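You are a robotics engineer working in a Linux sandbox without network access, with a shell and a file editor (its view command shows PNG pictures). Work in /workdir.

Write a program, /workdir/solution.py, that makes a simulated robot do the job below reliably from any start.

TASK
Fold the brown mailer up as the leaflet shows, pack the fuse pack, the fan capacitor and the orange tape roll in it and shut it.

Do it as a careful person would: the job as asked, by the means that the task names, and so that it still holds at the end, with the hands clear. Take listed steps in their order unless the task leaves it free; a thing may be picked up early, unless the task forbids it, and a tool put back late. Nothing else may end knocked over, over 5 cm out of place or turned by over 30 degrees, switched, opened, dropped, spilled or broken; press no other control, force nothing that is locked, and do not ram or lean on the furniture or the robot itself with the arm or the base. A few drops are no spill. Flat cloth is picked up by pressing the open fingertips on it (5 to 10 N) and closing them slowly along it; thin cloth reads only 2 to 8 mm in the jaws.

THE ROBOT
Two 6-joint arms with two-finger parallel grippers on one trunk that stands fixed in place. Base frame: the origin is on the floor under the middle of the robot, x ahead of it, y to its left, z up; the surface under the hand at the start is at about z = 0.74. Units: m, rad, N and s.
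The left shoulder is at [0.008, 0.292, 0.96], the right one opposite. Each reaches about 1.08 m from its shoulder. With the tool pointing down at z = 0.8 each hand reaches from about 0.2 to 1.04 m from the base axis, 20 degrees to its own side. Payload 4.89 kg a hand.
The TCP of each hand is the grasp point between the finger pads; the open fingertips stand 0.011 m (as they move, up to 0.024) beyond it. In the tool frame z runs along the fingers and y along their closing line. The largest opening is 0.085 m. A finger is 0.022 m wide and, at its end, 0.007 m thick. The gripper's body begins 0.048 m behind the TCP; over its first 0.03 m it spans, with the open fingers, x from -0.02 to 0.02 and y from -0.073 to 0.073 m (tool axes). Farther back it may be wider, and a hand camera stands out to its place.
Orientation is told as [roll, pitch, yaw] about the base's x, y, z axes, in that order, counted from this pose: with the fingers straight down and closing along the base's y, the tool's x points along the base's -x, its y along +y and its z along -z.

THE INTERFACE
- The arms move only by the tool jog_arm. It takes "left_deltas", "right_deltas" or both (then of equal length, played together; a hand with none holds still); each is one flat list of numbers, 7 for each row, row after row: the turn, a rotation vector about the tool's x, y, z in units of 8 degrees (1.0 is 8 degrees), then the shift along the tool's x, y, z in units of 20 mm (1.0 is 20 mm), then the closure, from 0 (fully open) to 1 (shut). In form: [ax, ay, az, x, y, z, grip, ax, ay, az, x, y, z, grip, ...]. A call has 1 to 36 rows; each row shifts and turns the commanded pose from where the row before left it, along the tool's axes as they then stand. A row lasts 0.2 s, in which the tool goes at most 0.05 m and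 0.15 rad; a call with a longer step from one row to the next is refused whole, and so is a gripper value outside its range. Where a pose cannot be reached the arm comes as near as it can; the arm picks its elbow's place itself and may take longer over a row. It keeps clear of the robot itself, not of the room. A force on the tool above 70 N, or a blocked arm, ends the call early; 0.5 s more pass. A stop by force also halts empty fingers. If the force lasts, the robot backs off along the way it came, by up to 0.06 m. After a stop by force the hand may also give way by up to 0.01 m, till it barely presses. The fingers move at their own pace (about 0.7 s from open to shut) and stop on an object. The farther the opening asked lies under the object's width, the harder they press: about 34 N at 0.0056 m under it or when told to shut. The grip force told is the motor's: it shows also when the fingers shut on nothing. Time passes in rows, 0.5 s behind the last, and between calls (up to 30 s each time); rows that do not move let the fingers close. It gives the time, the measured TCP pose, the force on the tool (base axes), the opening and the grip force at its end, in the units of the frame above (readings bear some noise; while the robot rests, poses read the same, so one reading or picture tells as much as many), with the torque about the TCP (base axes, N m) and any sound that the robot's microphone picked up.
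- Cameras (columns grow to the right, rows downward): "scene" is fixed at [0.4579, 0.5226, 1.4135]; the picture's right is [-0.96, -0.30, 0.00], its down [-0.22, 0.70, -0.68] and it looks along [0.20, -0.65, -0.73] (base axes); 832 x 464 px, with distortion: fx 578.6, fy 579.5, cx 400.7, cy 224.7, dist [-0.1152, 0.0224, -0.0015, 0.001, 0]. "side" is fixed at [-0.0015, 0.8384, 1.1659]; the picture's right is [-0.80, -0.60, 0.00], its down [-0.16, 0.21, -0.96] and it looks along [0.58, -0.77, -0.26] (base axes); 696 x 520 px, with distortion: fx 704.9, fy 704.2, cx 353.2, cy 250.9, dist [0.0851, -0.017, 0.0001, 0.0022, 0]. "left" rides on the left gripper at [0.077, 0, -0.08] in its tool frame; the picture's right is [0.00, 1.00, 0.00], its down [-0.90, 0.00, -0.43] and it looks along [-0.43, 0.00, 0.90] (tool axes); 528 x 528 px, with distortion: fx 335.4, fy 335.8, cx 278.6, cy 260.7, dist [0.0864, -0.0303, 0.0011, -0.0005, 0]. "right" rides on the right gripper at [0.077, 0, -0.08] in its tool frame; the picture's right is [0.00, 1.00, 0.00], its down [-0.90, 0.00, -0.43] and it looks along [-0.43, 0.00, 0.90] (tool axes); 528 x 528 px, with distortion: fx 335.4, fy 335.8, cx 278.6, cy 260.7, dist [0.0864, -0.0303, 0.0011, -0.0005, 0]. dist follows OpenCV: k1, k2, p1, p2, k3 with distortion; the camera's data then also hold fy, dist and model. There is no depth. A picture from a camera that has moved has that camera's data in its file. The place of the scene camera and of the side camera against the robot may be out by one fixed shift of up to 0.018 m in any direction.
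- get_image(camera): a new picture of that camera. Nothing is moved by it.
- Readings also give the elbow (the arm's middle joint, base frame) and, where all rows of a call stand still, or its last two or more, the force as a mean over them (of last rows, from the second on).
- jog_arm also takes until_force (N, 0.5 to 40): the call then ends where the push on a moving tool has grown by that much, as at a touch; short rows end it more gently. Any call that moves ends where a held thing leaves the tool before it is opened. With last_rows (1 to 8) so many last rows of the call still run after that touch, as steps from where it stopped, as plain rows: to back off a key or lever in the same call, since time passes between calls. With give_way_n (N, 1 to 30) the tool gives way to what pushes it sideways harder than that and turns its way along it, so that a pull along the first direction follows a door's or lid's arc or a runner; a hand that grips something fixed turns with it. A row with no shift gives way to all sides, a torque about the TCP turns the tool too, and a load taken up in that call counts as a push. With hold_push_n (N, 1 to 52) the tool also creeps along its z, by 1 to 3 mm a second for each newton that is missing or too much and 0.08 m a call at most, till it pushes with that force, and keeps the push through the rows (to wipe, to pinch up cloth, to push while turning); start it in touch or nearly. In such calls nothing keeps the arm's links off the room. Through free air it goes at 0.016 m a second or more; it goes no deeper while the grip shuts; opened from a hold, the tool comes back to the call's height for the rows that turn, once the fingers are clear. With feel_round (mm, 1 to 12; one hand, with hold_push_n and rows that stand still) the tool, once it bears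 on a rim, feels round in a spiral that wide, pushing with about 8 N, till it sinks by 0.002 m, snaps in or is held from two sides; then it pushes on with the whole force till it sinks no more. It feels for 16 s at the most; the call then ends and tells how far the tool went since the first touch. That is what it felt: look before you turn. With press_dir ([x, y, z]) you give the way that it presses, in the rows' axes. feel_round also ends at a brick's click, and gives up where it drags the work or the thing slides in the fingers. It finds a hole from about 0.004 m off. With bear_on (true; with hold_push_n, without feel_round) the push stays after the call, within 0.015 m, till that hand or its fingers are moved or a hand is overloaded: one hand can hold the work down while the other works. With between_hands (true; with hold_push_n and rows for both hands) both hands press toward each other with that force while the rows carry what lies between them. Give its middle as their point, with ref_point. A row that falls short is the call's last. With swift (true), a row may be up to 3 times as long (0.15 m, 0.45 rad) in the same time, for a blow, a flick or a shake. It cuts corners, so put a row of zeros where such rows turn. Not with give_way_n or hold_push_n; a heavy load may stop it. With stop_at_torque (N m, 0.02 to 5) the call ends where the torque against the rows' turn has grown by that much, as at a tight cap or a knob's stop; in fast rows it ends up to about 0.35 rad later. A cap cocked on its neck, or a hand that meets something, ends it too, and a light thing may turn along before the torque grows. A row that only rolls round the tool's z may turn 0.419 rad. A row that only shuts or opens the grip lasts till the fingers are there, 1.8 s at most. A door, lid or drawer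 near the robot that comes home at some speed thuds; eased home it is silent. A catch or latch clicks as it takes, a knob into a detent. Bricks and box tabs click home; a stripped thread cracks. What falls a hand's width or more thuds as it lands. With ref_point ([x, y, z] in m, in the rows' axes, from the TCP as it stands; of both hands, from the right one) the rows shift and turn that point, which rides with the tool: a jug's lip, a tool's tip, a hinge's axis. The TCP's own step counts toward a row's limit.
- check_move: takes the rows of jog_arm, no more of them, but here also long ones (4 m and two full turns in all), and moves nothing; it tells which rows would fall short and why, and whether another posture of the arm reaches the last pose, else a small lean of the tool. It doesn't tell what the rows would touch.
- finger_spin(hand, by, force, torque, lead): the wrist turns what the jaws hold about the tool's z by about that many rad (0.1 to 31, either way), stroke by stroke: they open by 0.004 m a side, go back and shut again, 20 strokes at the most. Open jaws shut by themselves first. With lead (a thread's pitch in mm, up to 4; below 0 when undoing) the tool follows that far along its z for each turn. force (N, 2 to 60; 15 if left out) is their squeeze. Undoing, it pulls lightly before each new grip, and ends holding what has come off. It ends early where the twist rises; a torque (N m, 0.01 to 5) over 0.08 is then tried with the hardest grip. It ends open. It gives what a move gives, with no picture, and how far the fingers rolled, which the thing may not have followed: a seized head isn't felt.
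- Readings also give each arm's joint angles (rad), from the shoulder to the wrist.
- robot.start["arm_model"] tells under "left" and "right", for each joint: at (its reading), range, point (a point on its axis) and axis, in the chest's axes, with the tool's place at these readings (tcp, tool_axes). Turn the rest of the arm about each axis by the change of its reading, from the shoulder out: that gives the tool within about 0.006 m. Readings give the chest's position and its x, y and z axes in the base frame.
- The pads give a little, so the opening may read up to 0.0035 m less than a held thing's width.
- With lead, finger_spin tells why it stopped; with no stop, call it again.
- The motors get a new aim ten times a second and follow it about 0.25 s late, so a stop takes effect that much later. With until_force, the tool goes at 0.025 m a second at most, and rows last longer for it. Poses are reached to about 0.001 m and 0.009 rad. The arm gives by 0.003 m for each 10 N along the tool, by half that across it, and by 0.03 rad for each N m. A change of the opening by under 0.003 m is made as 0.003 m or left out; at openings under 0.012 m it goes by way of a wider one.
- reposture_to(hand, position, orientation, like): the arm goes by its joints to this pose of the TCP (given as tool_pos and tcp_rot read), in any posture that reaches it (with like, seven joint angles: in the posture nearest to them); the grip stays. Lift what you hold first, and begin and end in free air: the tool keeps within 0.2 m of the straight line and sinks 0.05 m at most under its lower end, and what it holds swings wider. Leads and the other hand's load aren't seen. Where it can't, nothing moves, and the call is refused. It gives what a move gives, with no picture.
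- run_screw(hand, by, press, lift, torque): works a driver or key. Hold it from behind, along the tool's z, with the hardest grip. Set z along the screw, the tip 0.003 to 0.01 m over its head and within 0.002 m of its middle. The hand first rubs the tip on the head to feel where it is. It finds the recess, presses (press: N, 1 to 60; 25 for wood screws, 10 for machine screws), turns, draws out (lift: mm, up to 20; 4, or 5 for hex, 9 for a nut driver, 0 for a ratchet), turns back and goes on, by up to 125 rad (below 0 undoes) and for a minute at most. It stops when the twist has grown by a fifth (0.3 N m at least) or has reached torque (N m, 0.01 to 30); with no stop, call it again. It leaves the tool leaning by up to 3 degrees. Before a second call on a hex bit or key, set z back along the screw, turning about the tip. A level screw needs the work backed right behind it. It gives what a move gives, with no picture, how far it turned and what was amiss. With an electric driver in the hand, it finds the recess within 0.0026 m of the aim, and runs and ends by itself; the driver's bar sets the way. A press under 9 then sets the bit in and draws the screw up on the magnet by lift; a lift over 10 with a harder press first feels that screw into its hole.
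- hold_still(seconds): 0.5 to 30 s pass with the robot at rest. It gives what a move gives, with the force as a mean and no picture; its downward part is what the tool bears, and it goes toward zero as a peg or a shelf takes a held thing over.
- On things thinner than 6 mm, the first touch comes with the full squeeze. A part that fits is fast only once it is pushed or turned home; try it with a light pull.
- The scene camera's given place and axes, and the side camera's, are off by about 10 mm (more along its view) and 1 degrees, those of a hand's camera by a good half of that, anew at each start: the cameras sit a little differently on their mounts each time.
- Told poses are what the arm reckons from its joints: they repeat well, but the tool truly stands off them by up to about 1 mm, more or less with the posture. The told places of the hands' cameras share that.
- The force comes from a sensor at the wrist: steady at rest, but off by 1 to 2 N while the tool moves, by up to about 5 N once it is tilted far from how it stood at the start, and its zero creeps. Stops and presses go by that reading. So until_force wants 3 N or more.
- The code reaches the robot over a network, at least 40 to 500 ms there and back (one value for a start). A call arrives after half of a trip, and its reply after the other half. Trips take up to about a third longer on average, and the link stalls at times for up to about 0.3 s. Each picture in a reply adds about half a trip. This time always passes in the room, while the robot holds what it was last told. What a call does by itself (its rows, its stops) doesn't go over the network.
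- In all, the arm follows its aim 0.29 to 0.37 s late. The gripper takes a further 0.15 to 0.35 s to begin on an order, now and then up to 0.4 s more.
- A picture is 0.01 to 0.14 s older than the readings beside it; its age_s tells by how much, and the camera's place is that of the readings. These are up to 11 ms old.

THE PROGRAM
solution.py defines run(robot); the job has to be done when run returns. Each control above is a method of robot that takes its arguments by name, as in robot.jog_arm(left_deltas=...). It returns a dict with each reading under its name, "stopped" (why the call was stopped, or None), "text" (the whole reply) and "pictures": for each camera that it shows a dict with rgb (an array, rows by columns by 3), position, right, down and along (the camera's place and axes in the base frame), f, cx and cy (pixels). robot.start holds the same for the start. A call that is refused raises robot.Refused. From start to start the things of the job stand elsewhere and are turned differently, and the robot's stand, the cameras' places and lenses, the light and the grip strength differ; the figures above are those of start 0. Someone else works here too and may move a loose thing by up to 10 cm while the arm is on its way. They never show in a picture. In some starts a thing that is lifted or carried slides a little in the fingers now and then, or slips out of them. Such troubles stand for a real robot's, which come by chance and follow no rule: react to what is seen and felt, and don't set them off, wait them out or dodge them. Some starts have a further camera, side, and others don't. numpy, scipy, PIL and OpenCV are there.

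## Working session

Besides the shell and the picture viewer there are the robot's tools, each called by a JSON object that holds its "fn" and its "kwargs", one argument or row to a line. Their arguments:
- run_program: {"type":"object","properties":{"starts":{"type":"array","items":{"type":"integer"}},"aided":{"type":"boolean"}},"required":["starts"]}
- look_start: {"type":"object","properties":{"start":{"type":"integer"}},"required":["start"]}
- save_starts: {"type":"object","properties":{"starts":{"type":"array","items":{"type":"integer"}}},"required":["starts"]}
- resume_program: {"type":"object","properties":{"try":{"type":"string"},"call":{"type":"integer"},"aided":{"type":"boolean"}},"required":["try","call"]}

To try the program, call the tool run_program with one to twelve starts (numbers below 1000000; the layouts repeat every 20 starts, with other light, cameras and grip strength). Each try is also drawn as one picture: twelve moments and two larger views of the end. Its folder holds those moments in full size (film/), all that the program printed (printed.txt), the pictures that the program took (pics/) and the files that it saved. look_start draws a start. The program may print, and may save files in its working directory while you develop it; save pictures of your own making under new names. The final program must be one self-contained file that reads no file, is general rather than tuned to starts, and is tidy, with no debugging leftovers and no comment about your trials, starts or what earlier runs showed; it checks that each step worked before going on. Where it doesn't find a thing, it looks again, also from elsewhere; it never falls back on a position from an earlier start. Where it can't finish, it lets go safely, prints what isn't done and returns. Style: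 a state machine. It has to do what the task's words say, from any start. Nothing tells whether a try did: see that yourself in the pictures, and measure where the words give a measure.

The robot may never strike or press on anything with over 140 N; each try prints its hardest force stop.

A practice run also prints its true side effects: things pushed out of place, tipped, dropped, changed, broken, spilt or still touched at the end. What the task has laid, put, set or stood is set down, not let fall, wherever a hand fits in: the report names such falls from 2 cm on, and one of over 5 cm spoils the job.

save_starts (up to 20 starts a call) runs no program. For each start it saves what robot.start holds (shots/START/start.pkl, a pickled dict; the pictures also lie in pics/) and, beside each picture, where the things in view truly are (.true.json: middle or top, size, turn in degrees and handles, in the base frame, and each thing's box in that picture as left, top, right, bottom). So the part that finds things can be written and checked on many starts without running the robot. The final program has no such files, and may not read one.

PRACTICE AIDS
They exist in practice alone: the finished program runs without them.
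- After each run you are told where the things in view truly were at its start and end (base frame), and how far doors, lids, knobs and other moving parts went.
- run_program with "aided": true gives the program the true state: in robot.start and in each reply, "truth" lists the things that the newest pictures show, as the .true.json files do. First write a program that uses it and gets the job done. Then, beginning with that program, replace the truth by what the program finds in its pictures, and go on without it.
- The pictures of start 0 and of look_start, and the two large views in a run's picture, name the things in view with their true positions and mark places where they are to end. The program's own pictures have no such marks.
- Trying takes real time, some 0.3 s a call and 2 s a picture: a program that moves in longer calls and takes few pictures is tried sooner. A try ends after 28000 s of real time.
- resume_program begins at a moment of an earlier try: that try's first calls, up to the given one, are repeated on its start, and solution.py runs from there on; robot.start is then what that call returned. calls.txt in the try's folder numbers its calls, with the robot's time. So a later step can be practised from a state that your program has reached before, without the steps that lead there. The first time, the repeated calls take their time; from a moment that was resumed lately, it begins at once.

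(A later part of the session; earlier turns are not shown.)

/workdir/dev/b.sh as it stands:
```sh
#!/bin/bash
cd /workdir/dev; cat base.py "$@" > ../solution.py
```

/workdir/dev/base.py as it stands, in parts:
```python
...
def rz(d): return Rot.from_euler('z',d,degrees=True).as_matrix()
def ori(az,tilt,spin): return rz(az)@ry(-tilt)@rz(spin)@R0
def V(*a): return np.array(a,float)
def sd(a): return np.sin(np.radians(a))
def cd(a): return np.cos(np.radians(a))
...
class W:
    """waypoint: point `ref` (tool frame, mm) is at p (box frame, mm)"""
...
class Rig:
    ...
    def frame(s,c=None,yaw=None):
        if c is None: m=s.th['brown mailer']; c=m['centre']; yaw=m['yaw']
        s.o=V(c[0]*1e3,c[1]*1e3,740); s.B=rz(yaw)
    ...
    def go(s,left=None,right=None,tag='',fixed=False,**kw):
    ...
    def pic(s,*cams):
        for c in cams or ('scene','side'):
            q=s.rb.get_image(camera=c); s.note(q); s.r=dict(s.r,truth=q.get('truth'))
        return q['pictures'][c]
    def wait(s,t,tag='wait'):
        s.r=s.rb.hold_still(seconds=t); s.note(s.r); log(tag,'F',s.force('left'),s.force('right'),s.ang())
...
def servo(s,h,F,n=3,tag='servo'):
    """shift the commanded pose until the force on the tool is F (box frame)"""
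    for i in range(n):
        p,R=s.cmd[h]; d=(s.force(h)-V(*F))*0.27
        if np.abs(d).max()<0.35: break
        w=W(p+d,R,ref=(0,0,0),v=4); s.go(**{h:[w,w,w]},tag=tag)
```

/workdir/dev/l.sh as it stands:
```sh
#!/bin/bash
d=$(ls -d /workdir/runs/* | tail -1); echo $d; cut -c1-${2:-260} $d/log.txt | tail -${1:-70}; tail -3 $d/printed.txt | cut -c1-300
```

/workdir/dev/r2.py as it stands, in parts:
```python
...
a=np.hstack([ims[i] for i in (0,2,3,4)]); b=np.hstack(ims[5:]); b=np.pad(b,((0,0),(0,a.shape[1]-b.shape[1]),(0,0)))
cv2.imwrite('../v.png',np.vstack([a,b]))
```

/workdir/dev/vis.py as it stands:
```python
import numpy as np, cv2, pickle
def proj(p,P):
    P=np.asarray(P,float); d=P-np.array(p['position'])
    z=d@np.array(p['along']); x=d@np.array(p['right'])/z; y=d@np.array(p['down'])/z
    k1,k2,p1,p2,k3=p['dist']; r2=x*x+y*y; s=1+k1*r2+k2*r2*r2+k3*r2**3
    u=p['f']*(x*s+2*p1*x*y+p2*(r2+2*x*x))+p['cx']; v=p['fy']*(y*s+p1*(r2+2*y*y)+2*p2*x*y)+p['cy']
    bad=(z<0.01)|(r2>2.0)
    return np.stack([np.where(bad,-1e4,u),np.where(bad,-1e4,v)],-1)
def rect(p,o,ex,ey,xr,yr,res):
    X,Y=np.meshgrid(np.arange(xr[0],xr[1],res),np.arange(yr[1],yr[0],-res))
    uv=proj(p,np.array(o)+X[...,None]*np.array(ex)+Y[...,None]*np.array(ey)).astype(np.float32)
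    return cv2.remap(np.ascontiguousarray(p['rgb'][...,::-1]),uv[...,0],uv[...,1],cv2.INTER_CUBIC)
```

{"fn": "run_program", "kwargs": {
  "starts": [2],
  "aided": true
}}

```text
start 2: the program ran to its end; ended at 59 s after 29 calls; force stops 0; side effects: pk box is still touched; picture: runs/014_start2/film.png
truly, at the start (base frame, m): brown mailer middle [0.622, -0.077, 0.741], turned -67.0 degrees; fuse pack middle [0.741, 0.404, 0.749], turned -167.0 degrees; brown mailer inside top [0.626, -0.075, 0.743], turned -67.0 degrees; fan capacitor middle [0.609, -0.319, 0.749], turned 147.0 degrees; orange tape roll middle [0.833, -0.352, 0.749], turned -52.0 degrees; brown mailer left inner wall middle [0.541, 0.116, 0.741], turned to 0.0 degrees (shut 90.0, open 0.0); brown mailer left wall top middle [0.556, 0.08, 0.741], turned to 0.0 degrees (shut 90.0, open 0.0); brown mailer left outer wall middle [0.572, 0.043, 0.741], turned to -0.0 degrees (shut 90.0, open 0.0); brown mailer left back ear middle [0.66, 0.063, 0.741], turned to 0.0 degrees (shut 90.0, open 0.0); brown mailer left front ear middle [0.496, -0.006, 0.741], turned to -0.0 degrees (shut 90.0, open 0.0); brown mailer left lid wing middle [0.745, 0.093, 0.741], turned to 0.0 degrees (shut 90.0, open 0.0); brown mailer back wall middle [0.706, -0.041, 0.741], turned to -0.0 degrees (shut 90.0, open 0.0); brown mailer front wall middle [0.539, -0.112, 0.741], turned to 0.0 degrees (shut 90.0, open 0.0); brown mailer right front ear middle [0.585, -0.216, 0.741], turned to -0.0 degrees (shut 90.0, open 0.0); brown mailer right inner wall middle [0.704, -0.269, 0.741], turned to 0.0 degrees (shut 90.0, open 0.0); brown mailer right wall top middle [0.689, -0.233, 0.741], turned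 to 0.0 degrees (shut 90.0, open 0.0)
truly, at the end (base frame, m): brown mailer middle [0.624, -0.076, 0.741], turned -68.0 degrees; fuse pack middle [0.741, 0.404, 0.749], turned -167.0 degrees; brown mailer inside top [0.628, -0.075, 0.743], turned -68.0 degrees; fan capacitor middle [0.609, -0.319, 0.749], turned 147.0 degrees; orange tape roll middle [0.833, -0.352, 0.749], turned -52.0 degrees; brown mailer right outer wall middle [0.673, -0.196, 0.741], turned to 0.0 degrees (shut 90.0, open 0.0); brown mailer right wall top middle [0.688, -0.233, 0.742], turned to -0.0 degrees (shut 90.0, open 0.0); brown mailer right front ear middle [0.585, -0.215, 0.742], turned to 0.0 degrees (shut 90.0, open 0.0); brown mailer right back ear middle [0.75, -0.148, 0.741], turned to 0.0 degrees (shut 90.0, open 0.0); brown mailer front wall middle [0.541, -0.11, 0.742], turned to 0.1 degrees (shut 90.0, open 0.0); brown mailer left front ear middle [0.499, -0.004, 0.742], turned to 0.0 degrees (shut 90.0, open 0.0); brown mailer back wall middle [0.708, -0.042, 0.741], turned to 0.0 degrees (shut 90.0, open 0.0); brown mailer right inner wall middle [0.703, -0.27, 0.742], turned to -0.0 degrees (shut 90.0, open 0.0); brown mailer left outer wall middle [0.575, 0.044, 0.741], turned to -0.0 degrees (shut 90.0, open 0.0); brown mailer right lid wing middle [0.831, -0.11, 0.741], turned to 0.0 degrees (shut 90.0, open 0.0); brown mailer left wall top middle [0.56, 0.081, 0.741], turned to 0.0 degrees (shut 90.0, open 0.0)
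truly, parts that move: brown mailer left inner wall turns from 90 (shut) to 0 (open) degrees: 0 at the start, 0 to 0 on the way, 0 at the end; brown mailer left wall top turns from 90 (shut) to 0 (open) degrees: 0 at the start, 0 to 0 on the way, 0 at the end; brown mailer left outer wall turns from 90 (shut) to 0 (open) degrees: -0 at the start, -0 to -0 on the way, -0 at the end; brown mailer left back ear turns from 90 (shut) to 0 (open) degrees: 0 at the start, 0 to 0 on the way, 0 at the end; brown mailer left front ear turns from 90 (shut) to 0 (open) degrees: -0 at the start, -0 to -0 on the way, 0 at the end; brown mailer left lid wing turns from 90 (shut) to 0 (open) degrees: 0 at the start, 0 to 0 on the way, 0 at the end; brown mailer back wall turns from 90 (shut) to 0 (open) degrees: -0 at the start, -0 to -0 on the way, 0 at the end; brown mailer front wall turns from 90 (shut) to 0 (open) degrees: 0 at the start, 0 to 12.9 on the way, 0.1 at the end
```

```bash
cd /workdir; dev/l.sh 70 200
```

```text
/workdir/runs/014_start2
--- [  0.   7. -24.]
down l: [ -50.1 -130.3    0.4] e[-0.1 -0.3  1.1] F [-0.7  0.3  3. ] [-1.  -2.1 33.5]  |[0 1 1] -67 t0 
in l: [ -50.  -126.8    0.1] e[-0.  -0.8  0.8] F [ 0.5 -1.4  2.6] [-1.2 -2.  33.4]  |[0 1 1] -67 t0 
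in l: [ -50.2 -124.9    0.2] e[-0.2 -0.9  0.9] F [-1.7 -3.5  3. ] [-1.2 -1.8 32.9]  |[0 1 1] -67 t0 
in l: [ -50.2 -123.7   -0. ] e[-0.2 -3.2  0.7] F [-2.4 -8.7  3.6] [-0.9 -1.1 32.8]  |[0 1 1] -67 t0 
3 l: [ -50.8 -123.     2.8] e[-0.8 -2.6 -0.8] F [-1.  -6.2 -0.6] [-1.8  0.2 35. ] F2 |[-1  1  1] -67 t0 
6 l: [ -50.9 -122.5    7. ] e[-0.9 -2.4 -0.1] F [-0.7 -6.8 -1.5] [-1.7  0.1 35. ] F5 |[0 2 1] -68 t0 
9 l: [ -51.2 -121.5   10.5] e[-1.2 -1.9 -0.1] F [-0.9 -6.4 -1.4] [-1.9  0.6 35. ] F8 |[0 2 1] -68 t0 
12 l: [ -51.3 -121.    13.6] e[-1.3 -1.9 -0.5] F [-1.3 -6.4 -1.5] [-2.   0.7 34.8] F11 |[0 2 1] -68 t0 
16 l: [ -51.  -119.8   17.1] e[-1.  -1.9 -1.5] F [-0.8 -6.1 -1.9] [-1.8  1.2 34.8] F13 |[0 2 1] -68 t0 
20 l: [ -50.3 -116.5   23.2] e[-0.3 -0.1  0.1] F [-0.  -0.3 -0.2] [-2.1  1.2 35. ]  |[0 2 1] -68 t0 
25 l: [ -49.4 -114.4   29. ] e[ 0.6 -0.2  0.5] F [-0.5 -0.3  0.4] [-1.9  1.1 35. ]  |[0 2 1] -68 t0 
30 l: [ -50.2 -111.2   34.2] e[-0.2  0.2  0.5] F [-0.1 -0.4 -0.3] [-1.6  1.2 35.1]  |[0 2 1] -68 t0 
40 l: [ -50.5 -105.3   43.7] e[-0.5 -0.6  0.3] F [-0.1 -0.2  0.2] [-2.1  1.3 34.9]  |[0 2 1] -68 t0 
50 l: [-50.3 -96.3  51.5] e[-0.3  0.1 -0.2] F [-0.3 -0.1  0.2] [-1.7  1.3 34.9]  |[0 2 1] -68 t0 
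off l: [ -50.1 -106.7   64.9] e[-0.1  0.9 -0.2] F [ 0.   0.3 -0.1] [-1.8  1.5 34.7]  |[0 2 1] -68 t0 
wait F [0.  0.3 0.3] [-2.   1.5 35. ]  |[0 2 1] -68 t0
```

```bash
cd /workdir/dev; cat > e5.py <<'E'
def run(robot):
    s=Rig(robot); s.frame([0.622,-0.077],-67)
    D=ori(180,35,90); X=-45
    s.go(left=W((X,-133,150),ori(90,0,-90),0),right=W((60,0,150),D,1))
    s.go(left=W((X,-100,25),ori(90,0,-90),0),right=W((60,0,10),D,1))
    s.pic()
    s.go(right=W((60,0,3),D,1));servo(s,'right',(0,0,20),1,'');servo(s,'right',(0,3,35),3,'')
    g=0; ref=(0,-42.6,11); H=-54+1
    def P(y,z,t,**k): return W((X,y,z),ori(90,t,-90),g,ref,**k)
    for k in range(3):
        t0=3+2*k
        s.go(left=P(-131,25,t0));s.go(left=P(-131,4,t0))
        s.go(left=P(-131,-1.5,t0,v=2),tag='down',fixed=True)
        s.go(left=[P(-122,-1.5,t0,v=1)]*3,tag='in',fixed=True)
        for t in (10,20,30,40,50):
            s.go(left=[P(-122,8*sd(t)-.5,t,w=3)]*3,tag=f'roll{t}',fixed=True)
        for y in (-119,-115,-105):
            s.go(left=[P(y,7,50,v=1.5)]*3,tag=f'push',fixed=True)
        a=[t for t in s.r['truth'] if t['name']=='brown mailer front wall'][0]['now']
        if a>5: break
        s.go(left=P(-131,15,50),tag='off')
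    else: return
    def arc2(a,t): return W((X,H-52*cd(a)-1.5*sd(a),1.5+52*sd(a)-1.5*cd(a)),ori(90,t,-90),g,ref)
    s.go(left=[arc2(20,50),arc2(30,50)],tag='30'); s.pic()
E
./b.sh e5.py
```

```text
(no output)
```

{"fn": "run_program", "kwargs": {
  "starts": [2],
  "aided": true
}}

```text
start 2: the program ran to its end; ended at 97 s after 48 calls; force stops 0; side effects: pk box is still touched; picture: runs/015_start2/film.png
truly, at the start (base frame, m): brown mailer middle [0.622, -0.077, 0.741], turned -67.0 degrees; fuse pack middle [0.741, 0.404, 0.749], turned -167.0 degrees; brown mailer inside top [0.626, -0.075, 0.743], turned -67.0 degrees; fan capacitor middle [0.609, -0.319, 0.749], turned 147.0 degrees; orange tape roll middle [0.833, -0.352, 0.749], turned -52.0 degrees; brown mailer left inner wall middle [0.541, 0.116, 0.741], turned to 0.0 degrees (shut 90.0, open 0.0); brown mailer left wall top middle [0.556, 0.08, 0.741], turned to 0.0 degrees (shut 90.0, open 0.0); brown mailer left outer wall middle [0.572, 0.043, 0.741], turned to -0.0 degrees (shut 90.0, open 0.0); brown mailer left back ear middle [0.66, 0.063, 0.741], turned to 0.0 degrees (shut 90.0, open 0.0); brown mailer left front ear middle [0.496, -0.006, 0.741], turned to -0.0 degrees (shut 90.0, open 0.0); brown mailer left lid wing middle [0.745, 0.093, 0.741], turned to 0.0 degrees (shut 90.0, open 0.0); brown mailer back wall middle [0.706, -0.041, 0.741], turned to -0.0 degrees (shut 90.0, open 0.0); brown mailer front wall middle [0.539, -0.112, 0.741], turned to 0.0 degrees (shut 90.0, open 0.0); brown mailer right front ear middle [0.585, -0.216, 0.741], turned to -0.0 degrees (shut 90.0, open 0.0); brown mailer right inner wall middle [0.704, -0.269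, 0.741], turned to 0.0 degrees (shut 90.0, open 0.0); brown mailer right wall top middle [0.689, -0.233, 0.741], turned to 0.0 degrees (shut 90.0, open 0.0)
truly, at the end (base frame, m): brown mailer middle [0.632, -0.076, 0.741], turned -72.0 degrees; fuse pack middle [0.741, 0.404, 0.749], turned -167.0 degrees; brown mailer inside top [0.636, -0.074, 0.743], turned -72.0 degrees; fan capacitor middle [0.609, -0.319, 0.749], turned 147.0 degrees; orange tape roll middle [0.833, -0.352, 0.749], turned -52.0 degrees; brown mailer right outer wall middle [0.672, -0.199, 0.741], turned to 0.0 degrees (shut 90.0, open 0.0); brown mailer front wall middle [0.546, -0.103, 0.741], turned to 0.0 degrees (shut 90.0, open 0.0); brown mailer right wall top middle [0.684, -0.237, 0.742], turned to -0.0 degrees (shut 90.0, open 0.0); brown mailer right front ear middle [0.582, -0.211, 0.741], turned to 0.0 degrees (shut 90.0, open 0.0); brown mailer left front ear middle [0.512, 0.005, 0.742], turned to -0.0 degrees (shut 90.0, open 0.0); brown mailer right back ear middle [0.752, -0.156, 0.742], turned to 0.0 degrees (shut 90.0, open 0.0); brown mailer back wall middle [0.718, -0.048, 0.741], turned to 0.0 degrees (shut 90.0, open 0.0); brown mailer right inner wall middle [0.696, -0.274, 0.742], turned to -0.0 degrees (shut 90.0, open 0.0); brown mailer left outer wall middle [0.592, 0.048, 0.741], turned to -0.0 degrees (shut 90.0, open 0.0); brown mailer right lid wing middle [0.836, -0.124, 0.742], turned to 0.0 degrees (shut 90.0, open 0.0); brown mailer left wall top middle [0.579, 0.086, 0.741], turned to 0.0 degrees (shut 90.0, open 0.0)
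truly, parts that move: brown mailer left inner wall turns from 90 (shut) to 0 (open) degrees: 0 at the start, 0 to 0 on the way, 0 at the end; brown mailer left wall top turns from 90 (shut) to 0 (open) degrees: 0 at the start, 0 to 0 on the way, 0 at the end; brown mailer left outer wall turns from 90 (shut) to 0 (open) degrees: -0 at the start, -0 to -0 on the way, -0 at the end; brown mailer left back ear turns from 90 (shut) to 0 (open) degrees: 0 at the start, 0 to 0 on the way, 0 at the end; brown mailer left front ear turns from 90 (shut) to 0 (open) degrees: -0 at the start, -0 to -0 on the way, -0 at the end; brown mailer left lid wing turns from 90 (shut) to 0 (open) degrees: 0 at the start, 0 to 0 on the way, 0 at the end; brown mailer back wall turns from 90 (shut) to 0 (open) degrees: -0 at the start, -0 to -0 on the way, 0 at the end; brown mailer front wall turns from 90 (shut) to 0 (open) degrees: 0 at the start, 0 to 4 on the way, 0 at the end
```

```bash
cd /workdir; dev/l.sh 70 200
```

```text
/workdir/runs/015_start2
down l: [ -45.2 -131.1    0.3] e[-0.2 -0.1  1.8] F [-0.6 -0.1  3.6] [-1.3  0.2 34.9]  |[0 1 1] -67 t0 
in l: [ -45.2 -125.3    0.4] e[-0.2 -3.3  1.9] F [-1.8 -9.4  5.6] [-1.1  0.7 34.8]  |[0 1 1] -67 t0 
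roll10 l: [ -45.2 -125.     0.9] e[-0.2 -3.   0. ] F [-1.  -5.6  1.5] [-1.7  0.7 34.7]  |[-1  1  1] -67 t0 
roll20 l: [ -45.4 -124.1    1.9] e[-0.4 -2.1 -0.4] F [-0.7 -4.2  0.7] [-1.7  0.7 34.9] F1 |[-1  1  1] -67 t0 
roll30 l: [ -45.3 -124.     2.8] e[-0.3 -2.  -0.7] F [-0.7 -3.3  0. ] [-1.7  0.9 35. ] F2 |[-1  1  1] -67 t0 
roll40 l: [ -45.3 -123.7    4.2] e[-0.3 -1.7 -0.5] F [-0.2 -2.  -0.5] [-1.5  1.  34.9] F2 |[-1  1  1] -67 t0 
roll50 l: [ -45.5 -123.3    5.2] e[-0.5 -1.3 -0.4] F [ 0.2 -1.8 -1.7] [-1.8  1.  34.8] F3 |[-1  1  1] -67 t0 
push l: [ -45.9 -122.2    6.9] e[-0.9 -3.2 -0.1] F [-0.7 -6.8 -1.2] [-1.5  1.7 34.4] F4 |[0 2 1] -68 t0 
push l: [ -46.8 -119.9    6.6] e[-1.8 -4.9 -0.4] F [-3.9 -9.9 -0.7] [-0.9  3.5 33.7] F4 |[1 4 1] -68 t0 
push l: [ -48.3 -111.3    6.3] e[-3.3 -6.3 -0.7] F [ -8.1 -15.2   0. ] [ 4.  11.2 31. ] F3 |[ 3 11  1] -72 t0 
off l: [ -44.5 -130.7   13.8] e[ 0.5  0.3 -1.2] F [ 1.2  1.6 -0.8] [ 3.6 10.3 31.6]  |[ 3 11  1] -72 t0 
down l: [ -45.  -130.9    0.3] e[0.  0.1 1.8] F [-1.2 -0.3  4.5] [ 3.3 10.  32.2]  |[ 3 10  1] -72 t0 
in l: [ -44.  -122.4    0.5] e[ 1.  -0.4  2. ] F [-0.3 -3.2  4. ] [ 3.3  9.9 32.1]  |[ 3 10  1] -72 t0 
roll10 l: [ -44.7 -121.9    0.8] e[ 0.3  0.1 -0.1] F [0.6 0.7 1.9] [ 3.   9.5 32.1]  |[ 3 10  1] -72 t0 
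roll20 l: [ -44.5 -121.8    1.7] e[ 0.5  0.2 -0.5] F [1.2 0.5 1.3] [ 2.9  9.3 32.5]  |[ 3 10  1] -72 t0 
roll30 l: [ -44.3 -121.7    2.5] e[ 0.7  0.3 -1. ] F [ 1.3  1.  -0.4] [ 2.8  9.2 32.4]  |[ 3 10  1] -72 t0 
roll40 l: [ -45.1 -122.1    3.4] e[-0.1 -0.1 -1.2] F [ 1.1  1.  -0.3] [ 2.6  9.2 32.3]  |[ 3 10  1] -72 t0 
roll50 l: [ -45.1 -122.2    5.1] e[-0.1 -0.2 -0.5] F [1.4 1.9 0.1] [ 2.7  9.  32.3]  |[ 3 10  1] -72 t0 
push l: [ -44.9 -118.9    5.5] e[ 0.1  0.1 -1.5] F [ 1.3  0.8 -0.6] [ 2.8  8.8 32.1]  |[ 3 10  1] -72 t0 
push l: [ -44.8 -114.1    6.3] e[ 0.2  0.9 -0.7] F [ 1.7  0.8 -0.9] [ 2.6  8.6 32.4]  |[ 3 10  1] -72 t0 
push l: [ -44.2 -105.2    6.5] e[ 0.8 -0.2 -0.5] F [2.2 0.  1.3] [ 2.4  8.7 32.4]  |[ 3 10  1] -72 t0 
off l: [ -44.7 -130.6   13.2] e[ 0.3  0.4 -1.8] F [ 1.8  1.1 -0.5] [ 2.3  8.6 32.4]  |[ 3 10  1] -72 t0 
down l: [ -45.  -131.6    0.6] e[-0.  -0.6  2.1] F [-0.4 -0.5  4.9] [ 2.5  8.6 32.3]  |[ 3 10  1] -72 t0 
in l: [ -44.3 -123.3    0.6] e[ 0.7 -1.3  2.1] F [-0.3 -2.2  4.1] [ 2.2  8.3 32.6]  |[ 3 10  1] -72 t0 
roll10 l: [ -44.5 -122.2    1.1] e[ 0.5 -0.2  0.2] F [ 0.1 -0.3  0.9] [ 2.3  8.3 32.6]  |[ 3 10  1] -72 t0 
roll20 l: [ -45.3 -122.3    2.9] e[-0.3 -0.3  0.7] F [0.3 0.4 0.4] [ 2.2  7.9 32.4]  |[ 3 10  1] -72 t0 
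roll30 l: [ -45.3 -121.9    3.9] e[-0.3  0.1  0.4] F [1.  0.6 0. ] [ 2.2  8.  32.6]  |[ 3 10  1] -72 t0 
roll40 l: [ -44.9 -122.6    4.6] e[ 0.1 -0.6 -0. ] F [ 1.3  1.  -0.2] [ 2.3  7.7 32.8]  |[ 3 10  1] -72 t0 
roll50 l: [ -44.8 -122.1    5.5] e[ 0.2 -0.1 -0.2] F [ 1.3  1.4 -0.3] [ 1.5  7.7 32.8]  |[ 3 10  1] -72 t0 
push l: [ -44.7 -118.9    7.3] e[0.3 0.1 0.3] F [ 1.3  0.8 -1. ] [ 1.8  7.9 32.6]  |[ 3 10  1] -72 t0 
push l: [ -44.4 -114.8    7. ] e[ 0.6  0.2 -0. ] F [ 1.9  0.9 -0.1] [ 2.   7.6 32.8]  |[ 3 10  1] -72 t0 
push l: [ -45.2 -105.7    7.2] e[-0.2 -0.7  0.2] F [1.6 0.1 0.9] [ 1.9  7.5 32.6]  |[ 3 10  1] -72 t0 
off l: [ -45.  -131.1   15. ] e[ 0.  -0.1 -0. ] F [ 1.1  1.6 -0.4] [ 1.8  7.6 32.8]  |[ 3 10  1] -72 t0 
```

```bash
cd /workdir/dev; cat > r3.py <<'E'
from vis import *
ims=[]
for i in range(20):
    s=pickle.load(open(f'../shots/{i}/start.pkl','rb'))
    L=[rect(s['pictures'][c],[0,0,.74],[0,-1,0],[1,0,0],(-.8,.8),(.2,1.3),.004) for c in ('scene','side','left','right')]
    im=L[0].copy()
    for l in L[1:]:
        m=(im.max(2)<60)&(l.max(2)>60); im[m]=l[m]
    for x in np.arange(.3,1.3,.1):
        for y in np.arange(-.7,.8,.1): cv2.circle(im,(int((y+.8)/.004+.5),int((1.3-x)/.004+.5)),2 if abs(y)<.01 and abs(x%.5-.25)>.2 else 0,(0,0,255),-1)
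    cv2.putText(im,str(i),(5,20),0,.7,(0,255,255),2)
    ims.append(im)
cv2.imwrite('../v.png',np.vstack([np.hstack(ims[i*4:i*4+4]) for i in range(5)]))
E
python3 r3.py
```

```text
(no output)
```

View /workdir/v.png

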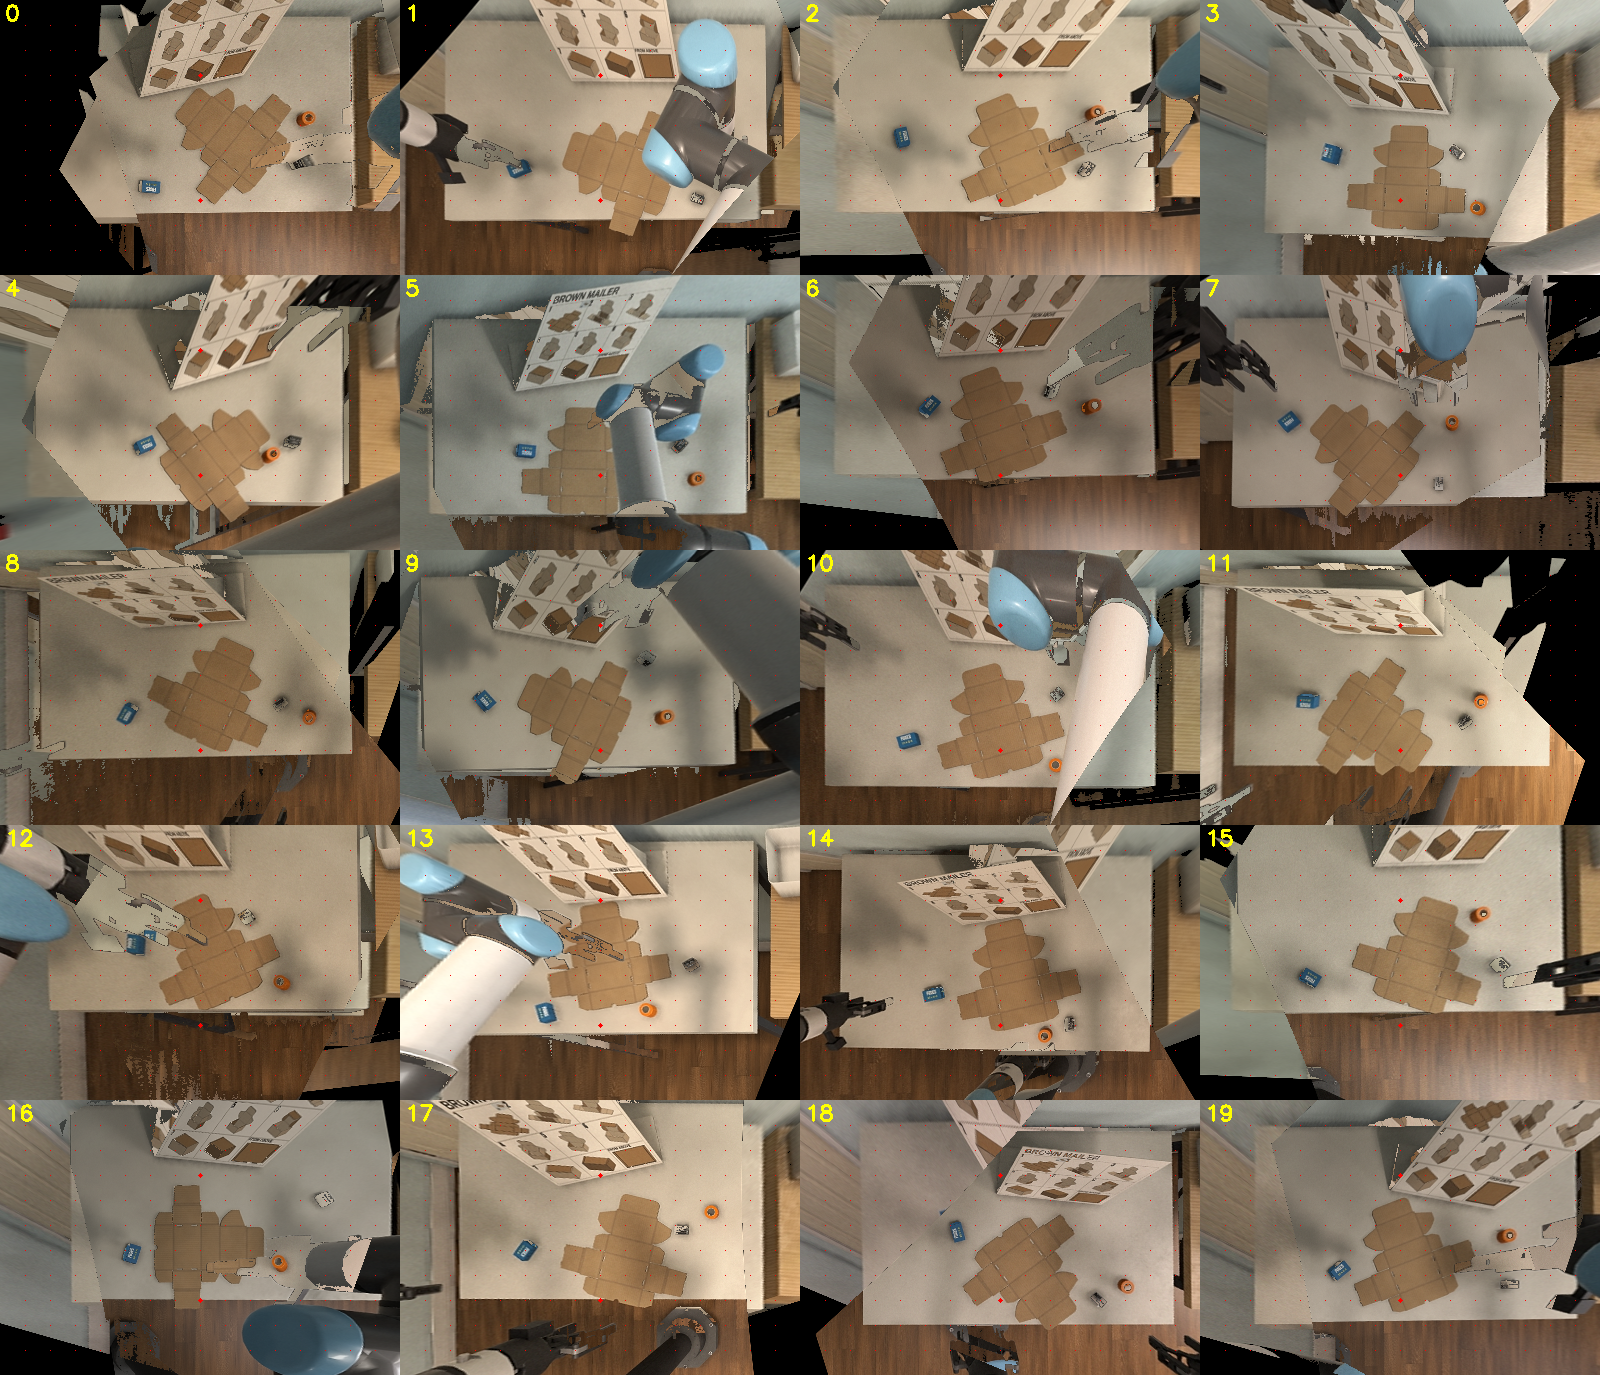

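```bash
cd /workdir/dev; cat >> base.py <<'E'
def drag(s,c1,yaw1,pts=((-65,0),(65,0))):
    """slide the blank to centre c1 (m), yaw1"""
    A=ori(0,22,-90); Bq=ori(180,22,90)
    (a,b)=pts
    s.go(left=W((*a,120),A,1),right=W((*b,120),Bq,1))
    s.go(left=W((*a,10),A,1),right=W((*b,10),Bq,1))
    s.go(left=W((*a,0),A,1,v=3),right=W((*b,0),Bq,1,v=3),tag='dragdown')
    y0=np.degrees(np.arctan2(s.B[1,0],s.B[0,0])); d=s.B.T@(V(c1[0]*1e3,c1[1]*1e3,740)-s.o)
    n=int(max(np.linalg.norm(d)/8,abs(yaw1-y0)/3))+1; L=[];Rr=[]
    for i in range(1,n+1):
        M=rz((yaw1-y0)*i/n); L.append(W(M@V(*a,0)+d*i/n,M@A));Rr.append(W(M@V(*b,0)+d*i/n,M@Bq))
    s.go(left=L,right=Rr,tag='dragged')
    s.go(left=W(L[-1].p+V(0,0,60),L[-1].R),right=W(Rr[-1].p+V(0,0,60),Rr[-1].R))
    s.cmd={}; s.pic(); s.frame()
E
cat > e6.py <<'E'
def run(robot):
    s=Rig(robot); s.frame([0.622,-0.077],-67)
    drag(s,(0.548,0.0),-90)
    D=ori(180,35,90); X=-45; ref=(0,7,24); T=ori(90,45,-90); H=-54
    s.go(left=W((X,-160,60),T,1,ref),right=W((70,20,10),D,1))
    s.go(right=W((70,20,3),D,1));servo(s,'right',(0,0,25),2,'')
    s.go(left=[W((X,-150,-12),T,1,ref),W((X,-120,-12),T,1,ref),W((X,-120,5),T,1,ref)],tag='under')
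    def arc2(a): return W((X,H-62*cd(a)+1.5*-sd(a),1.5+62*sd(a)-1.5*cd(a)),ori(90,np.interp(a,[0,30,90,150],[60,65,30,20]),-90),1,ref)
    a0=0
    for A,back in ((20,-10),(30,-10),(40,0),(60,10),(90,30),(110,50),(130,60),(150,80)):
        s.go(left=[arc2(a) for a in range(a0+10,A+1,10)]+[arc2(A)]*3,tag=f'{A}')
        a0=back
        s.go(left=[arc2(a) for a in range(A-10,a0-1,-10)]+[arc2(a0)]*3,tag='back'); s.wait(3)
    s.wait(20); s.pic()
E
./b.sh e6.py
```

```text
(no output)
```

{"fn": "run_program", "kwargs": {
  "starts": [2],
  "aided": true
}}

```text
start 2: the program crashed; ended at 36 s after 14 calls; force stops 0; side effects: packing table is still touched; pk box is still touched; picture: runs/016_start2/film.png
truly, at the start (base frame, m): brown mailer middle [0.622, -0.077, 0.741], turned -67.0 degrees; fuse pack middle [0.741, 0.404, 0.749], turned -167.0 degrees; brown mailer inside top [0.626, -0.075, 0.743], turned -67.0 degrees; fan capacitor middle [0.609, -0.319, 0.749], turned 147.0 degrees; orange tape roll middle [0.833, -0.352, 0.749], turned -52.0 degrees; brown mailer left inner wall middle [0.541, 0.116, 0.741], turned to 0.0 degrees (shut 90.0, open 0.0); brown mailer left wall top middle [0.556, 0.08, 0.741], turned to 0.0 degrees (shut 90.0, open 0.0); brown mailer left outer wall middle [0.572, 0.043, 0.741], turned to -0.0 degrees (shut 90.0, open 0.0); brown mailer left back ear middle [0.66, 0.063, 0.741], turned to 0.0 degrees (shut 90.0, open 0.0); brown mailer left front ear middle [0.496, -0.006, 0.741], turned to -0.0 degrees (shut 90.0, open 0.0); brown mailer left lid wing middle [0.745, 0.093, 0.741], turned to 0.0 degrees (shut 90.0, open 0.0); brown mailer back wall middle [0.706, -0.041, 0.741], turned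 to -0.0 degrees (shut 90.0, open 0.0); brown mailer front wall middle [0.539, -0.112, 0.741], turned to 0.0 degrees (shut 90.0, open 0.0); brown mailer right front ear middle [0.585, -0.216, 0.741], turned to -0.0 degrees (shut 90.0, open 0.0); brown mailer right inner wall middle [0.704, -0.269, 0.741], turned to 0.0 degrees (shut 90.0, open 0.0); brown mailer right wall top middle [0.689, -0.233, 0.741], turned to 0.0 degrees (shut 90.0, open 0.0)
truly, at the end (base frame, m): brown mailer middle [0.594, -0.047, 0.741], turned -75.0 degrees; fuse pack middle [0.741, 0.404, 0.749], turned -167.0 degrees; brown mailer inside top [0.597, -0.046, 0.743], turned -75.0 degrees; fan capacitor middle [0.609, -0.319, 0.749], turned 147.0 degrees; orange tape roll middle [0.833, -0.352, 0.749], turned -52.0 degrees; brown mailer right outer wall middle [0.628, -0.172, 0.741], turned to 0.0 degrees (shut 90.0, open 0.0); brown mailer right back ear middle [0.71, -0.133, 0.742], turned to 0.0 degrees (shut 90.0, open 0.0); brown mailer front wall middle [0.507, -0.071, 0.742], turned to 0.1 degrees (shut 90.0, open 0.0); brown mailer right wall top middle [0.639, -0.211, 0.742], turned to -0.0 degrees (shut 90.0, open 0.0); brown mailer left front ear middle [0.477, 0.04, 0.742], turned to 0.0 degrees (shut 90.0, open 0.0); brown mailer back wall middle [0.681, -0.023, 0.742], turned to 0.0 degrees (shut 90.0, open 0.0); brown mailer right front ear middle [0.538, -0.18, 0.742], turned to 0.0 degrees (shut 90.0, open 0.0); brown mailer right inner wall middle [0.649, -0.248, 0.742], turned to 0.0 degrees (shut 90.0, open 0.0); brown mailer right lid wing middle [0.795, -0.105, 0.742], turned to 0.0 degrees (shut 90.0, open 0.0); brown mailer left outer wall middle [0.559, 0.079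, 0.742], turned to 0.0 degrees (shut 90.0, open 0.0); brown mailer lid middle [0.767, 0.001, 0.741], turned to -0.0 degrees (shut 90.0, open 0.0)
truly, parts that move: brown mailer left inner wall turns from 90 (shut) to 0 (open) degrees: 0 at the start, 0 to 0 on the way, -0 at the end; brown mailer left wall top turns from 90 (shut) to 0 (open) degrees: 0 at the start, 0 to 0 on the way, 0 at the end; brown mailer left outer wall turns from 90 (shut) to 0 (open) degrees: -0 at the start, -0 to -0 on the way, 0 at the end; brown mailer left back ear turns from 90 (shut) to 0 (open) degrees: 0 at the start, 0 to 0 on the way, 0 at the end; brown mailer left front ear turns from 90 (shut) to 0 (open) degrees: -0 at the start, -0 to -0 on the way, 0 at the end; brown mailer left lid wing turns from 90 (shut) to 0 (open) degrees: 0 at the start, 0 to 0 on the way, 0 at the end; brown mailer back wall turns from 90 (shut) to 0 (open) degrees: -0 at the start, -0 to -0 on the way, 0 at the end; brown mailer front wall turns from 90 (shut) to 0 (open) degrees: 0 at the start, 0 to 0.1 on the way, 0.1 at the end
Traceback (most recent call last):
  File "solution.py", line 124, in run
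    s.go(left=[arc2(a) for a in range(a0+10,A+1,10)]+[arc2(A)]*3,tag=f'{A}')
    ~~~~^^^^^^^^^^^^^^^^^^^^^^^^^^^^^^^^^^^^^^^^^^^^^^^^^^^^^^^^^^^^^^^^^^^^
  File "solution.py", line 74, in go
    if any('out of reach' in e for e in extra): log(s.r['text']); raise RuntimeError('reach '+tag+str(extra))
                                                                  ^^^^^^^^^^^^^^^^^^^^^^^^^^^^^^^^^^^^^^^^^^^
RuntimeError: reach 20["left hand out of reach, approached as far as the arm can: row 3 (row 3: the arm would meet the robot's body; short by 0.001 m and 0.087 rad)"]
```

```bash
cd /workdir; dev/l.sh 70 200
```

```text
/workdir/runs/016_start2
dragdown l: [-65.1   0.4   4. ] e[-0.1  0.4  4. ] r: [65.2 -0.2  3.7] e[ 0.2 -0.2  3.7] F [-0.7 -0.3  9.1] [-2.3 -0.  11.6]  |[0 0 1] -67 t0 
dragged l: [-109.9   -2.8    4.9] e[49.8  9.8  4.9] r: [ 18.6 -26.    4.7] e[58.5 37.4  4.7] F [2.8 0.7 7.5] [-4.1 -1.6 13.9]  |[-41 -15   1] -75 t0 
under l: [ -47.8 -135.1   -5.9] e[ -2.8 -15.1 -10.9] F [ -1.4 -38.2 -22.7] [-1.8  0.8 21.8]  |[0 1 1] -75 t0 
time_s: 36.2
left_tool_pos: [0.4278, -0.0412, 0.7449]
left_tcp_rot: [0.93, 0.026, -1.332]
left_ft_force: [-46.3, -6.6, -27.9]
left_torque: [0.18, 1.24, -0.22]
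left_width: 0.0013
left_grasp_force: 22.8
left_joint angles: [0.981, 0.89, 0.0, 1.986, 3.286, 2.429, -0.555]
left_elbow: [0.238, 0.1419, 1.228]
left hand out of reach, approached as far as the arm can: row 3 (row 3: the arm would meet the robot's body; short by 0.001 m and 0.087 rad)
right_tool_pos: [0.6342, -0.1228, 0.764]
right_tcp_rot: [-0.616, 0.007, -2.882]
right_ft_force: [0.8, 2.3, 21.8]
right_torque: [-0.4, 0.31, 0.27]
right_width: 0.0
right_grasp_force: 19.7
right_joint angles: [0.045, 0.705, 0.0, 1.772, 2.332, 0.97, 2.88]
right_elbow: [0.3348, -0.4013, 1.284]
left joints allow a turn about the tool's z of: [2.443, -3.491]
chest position: [-0.0009, -0.0003, 0.96]
chest axes: [[1.0, 0.0, 0.0011], [0.0, 1.0, 0.0001], [-0.0011, -0.0001, 1.0]]
    if any('out of reach' in e for e in extra): log(s.r['text']); raise RuntimeError('reach '+tag+str(extra))
                                                                  ^^^^^^^^^^^^^^^^^^^^^^^^^^^^^^^^^^^^^^^^^^^
RuntimeError: reach 20["left hand out of reach, approached as far as the arm can: row 3 (row 3: the arm would meet the robot's body; short by 0.001 m and 0.087 rad)"]
```

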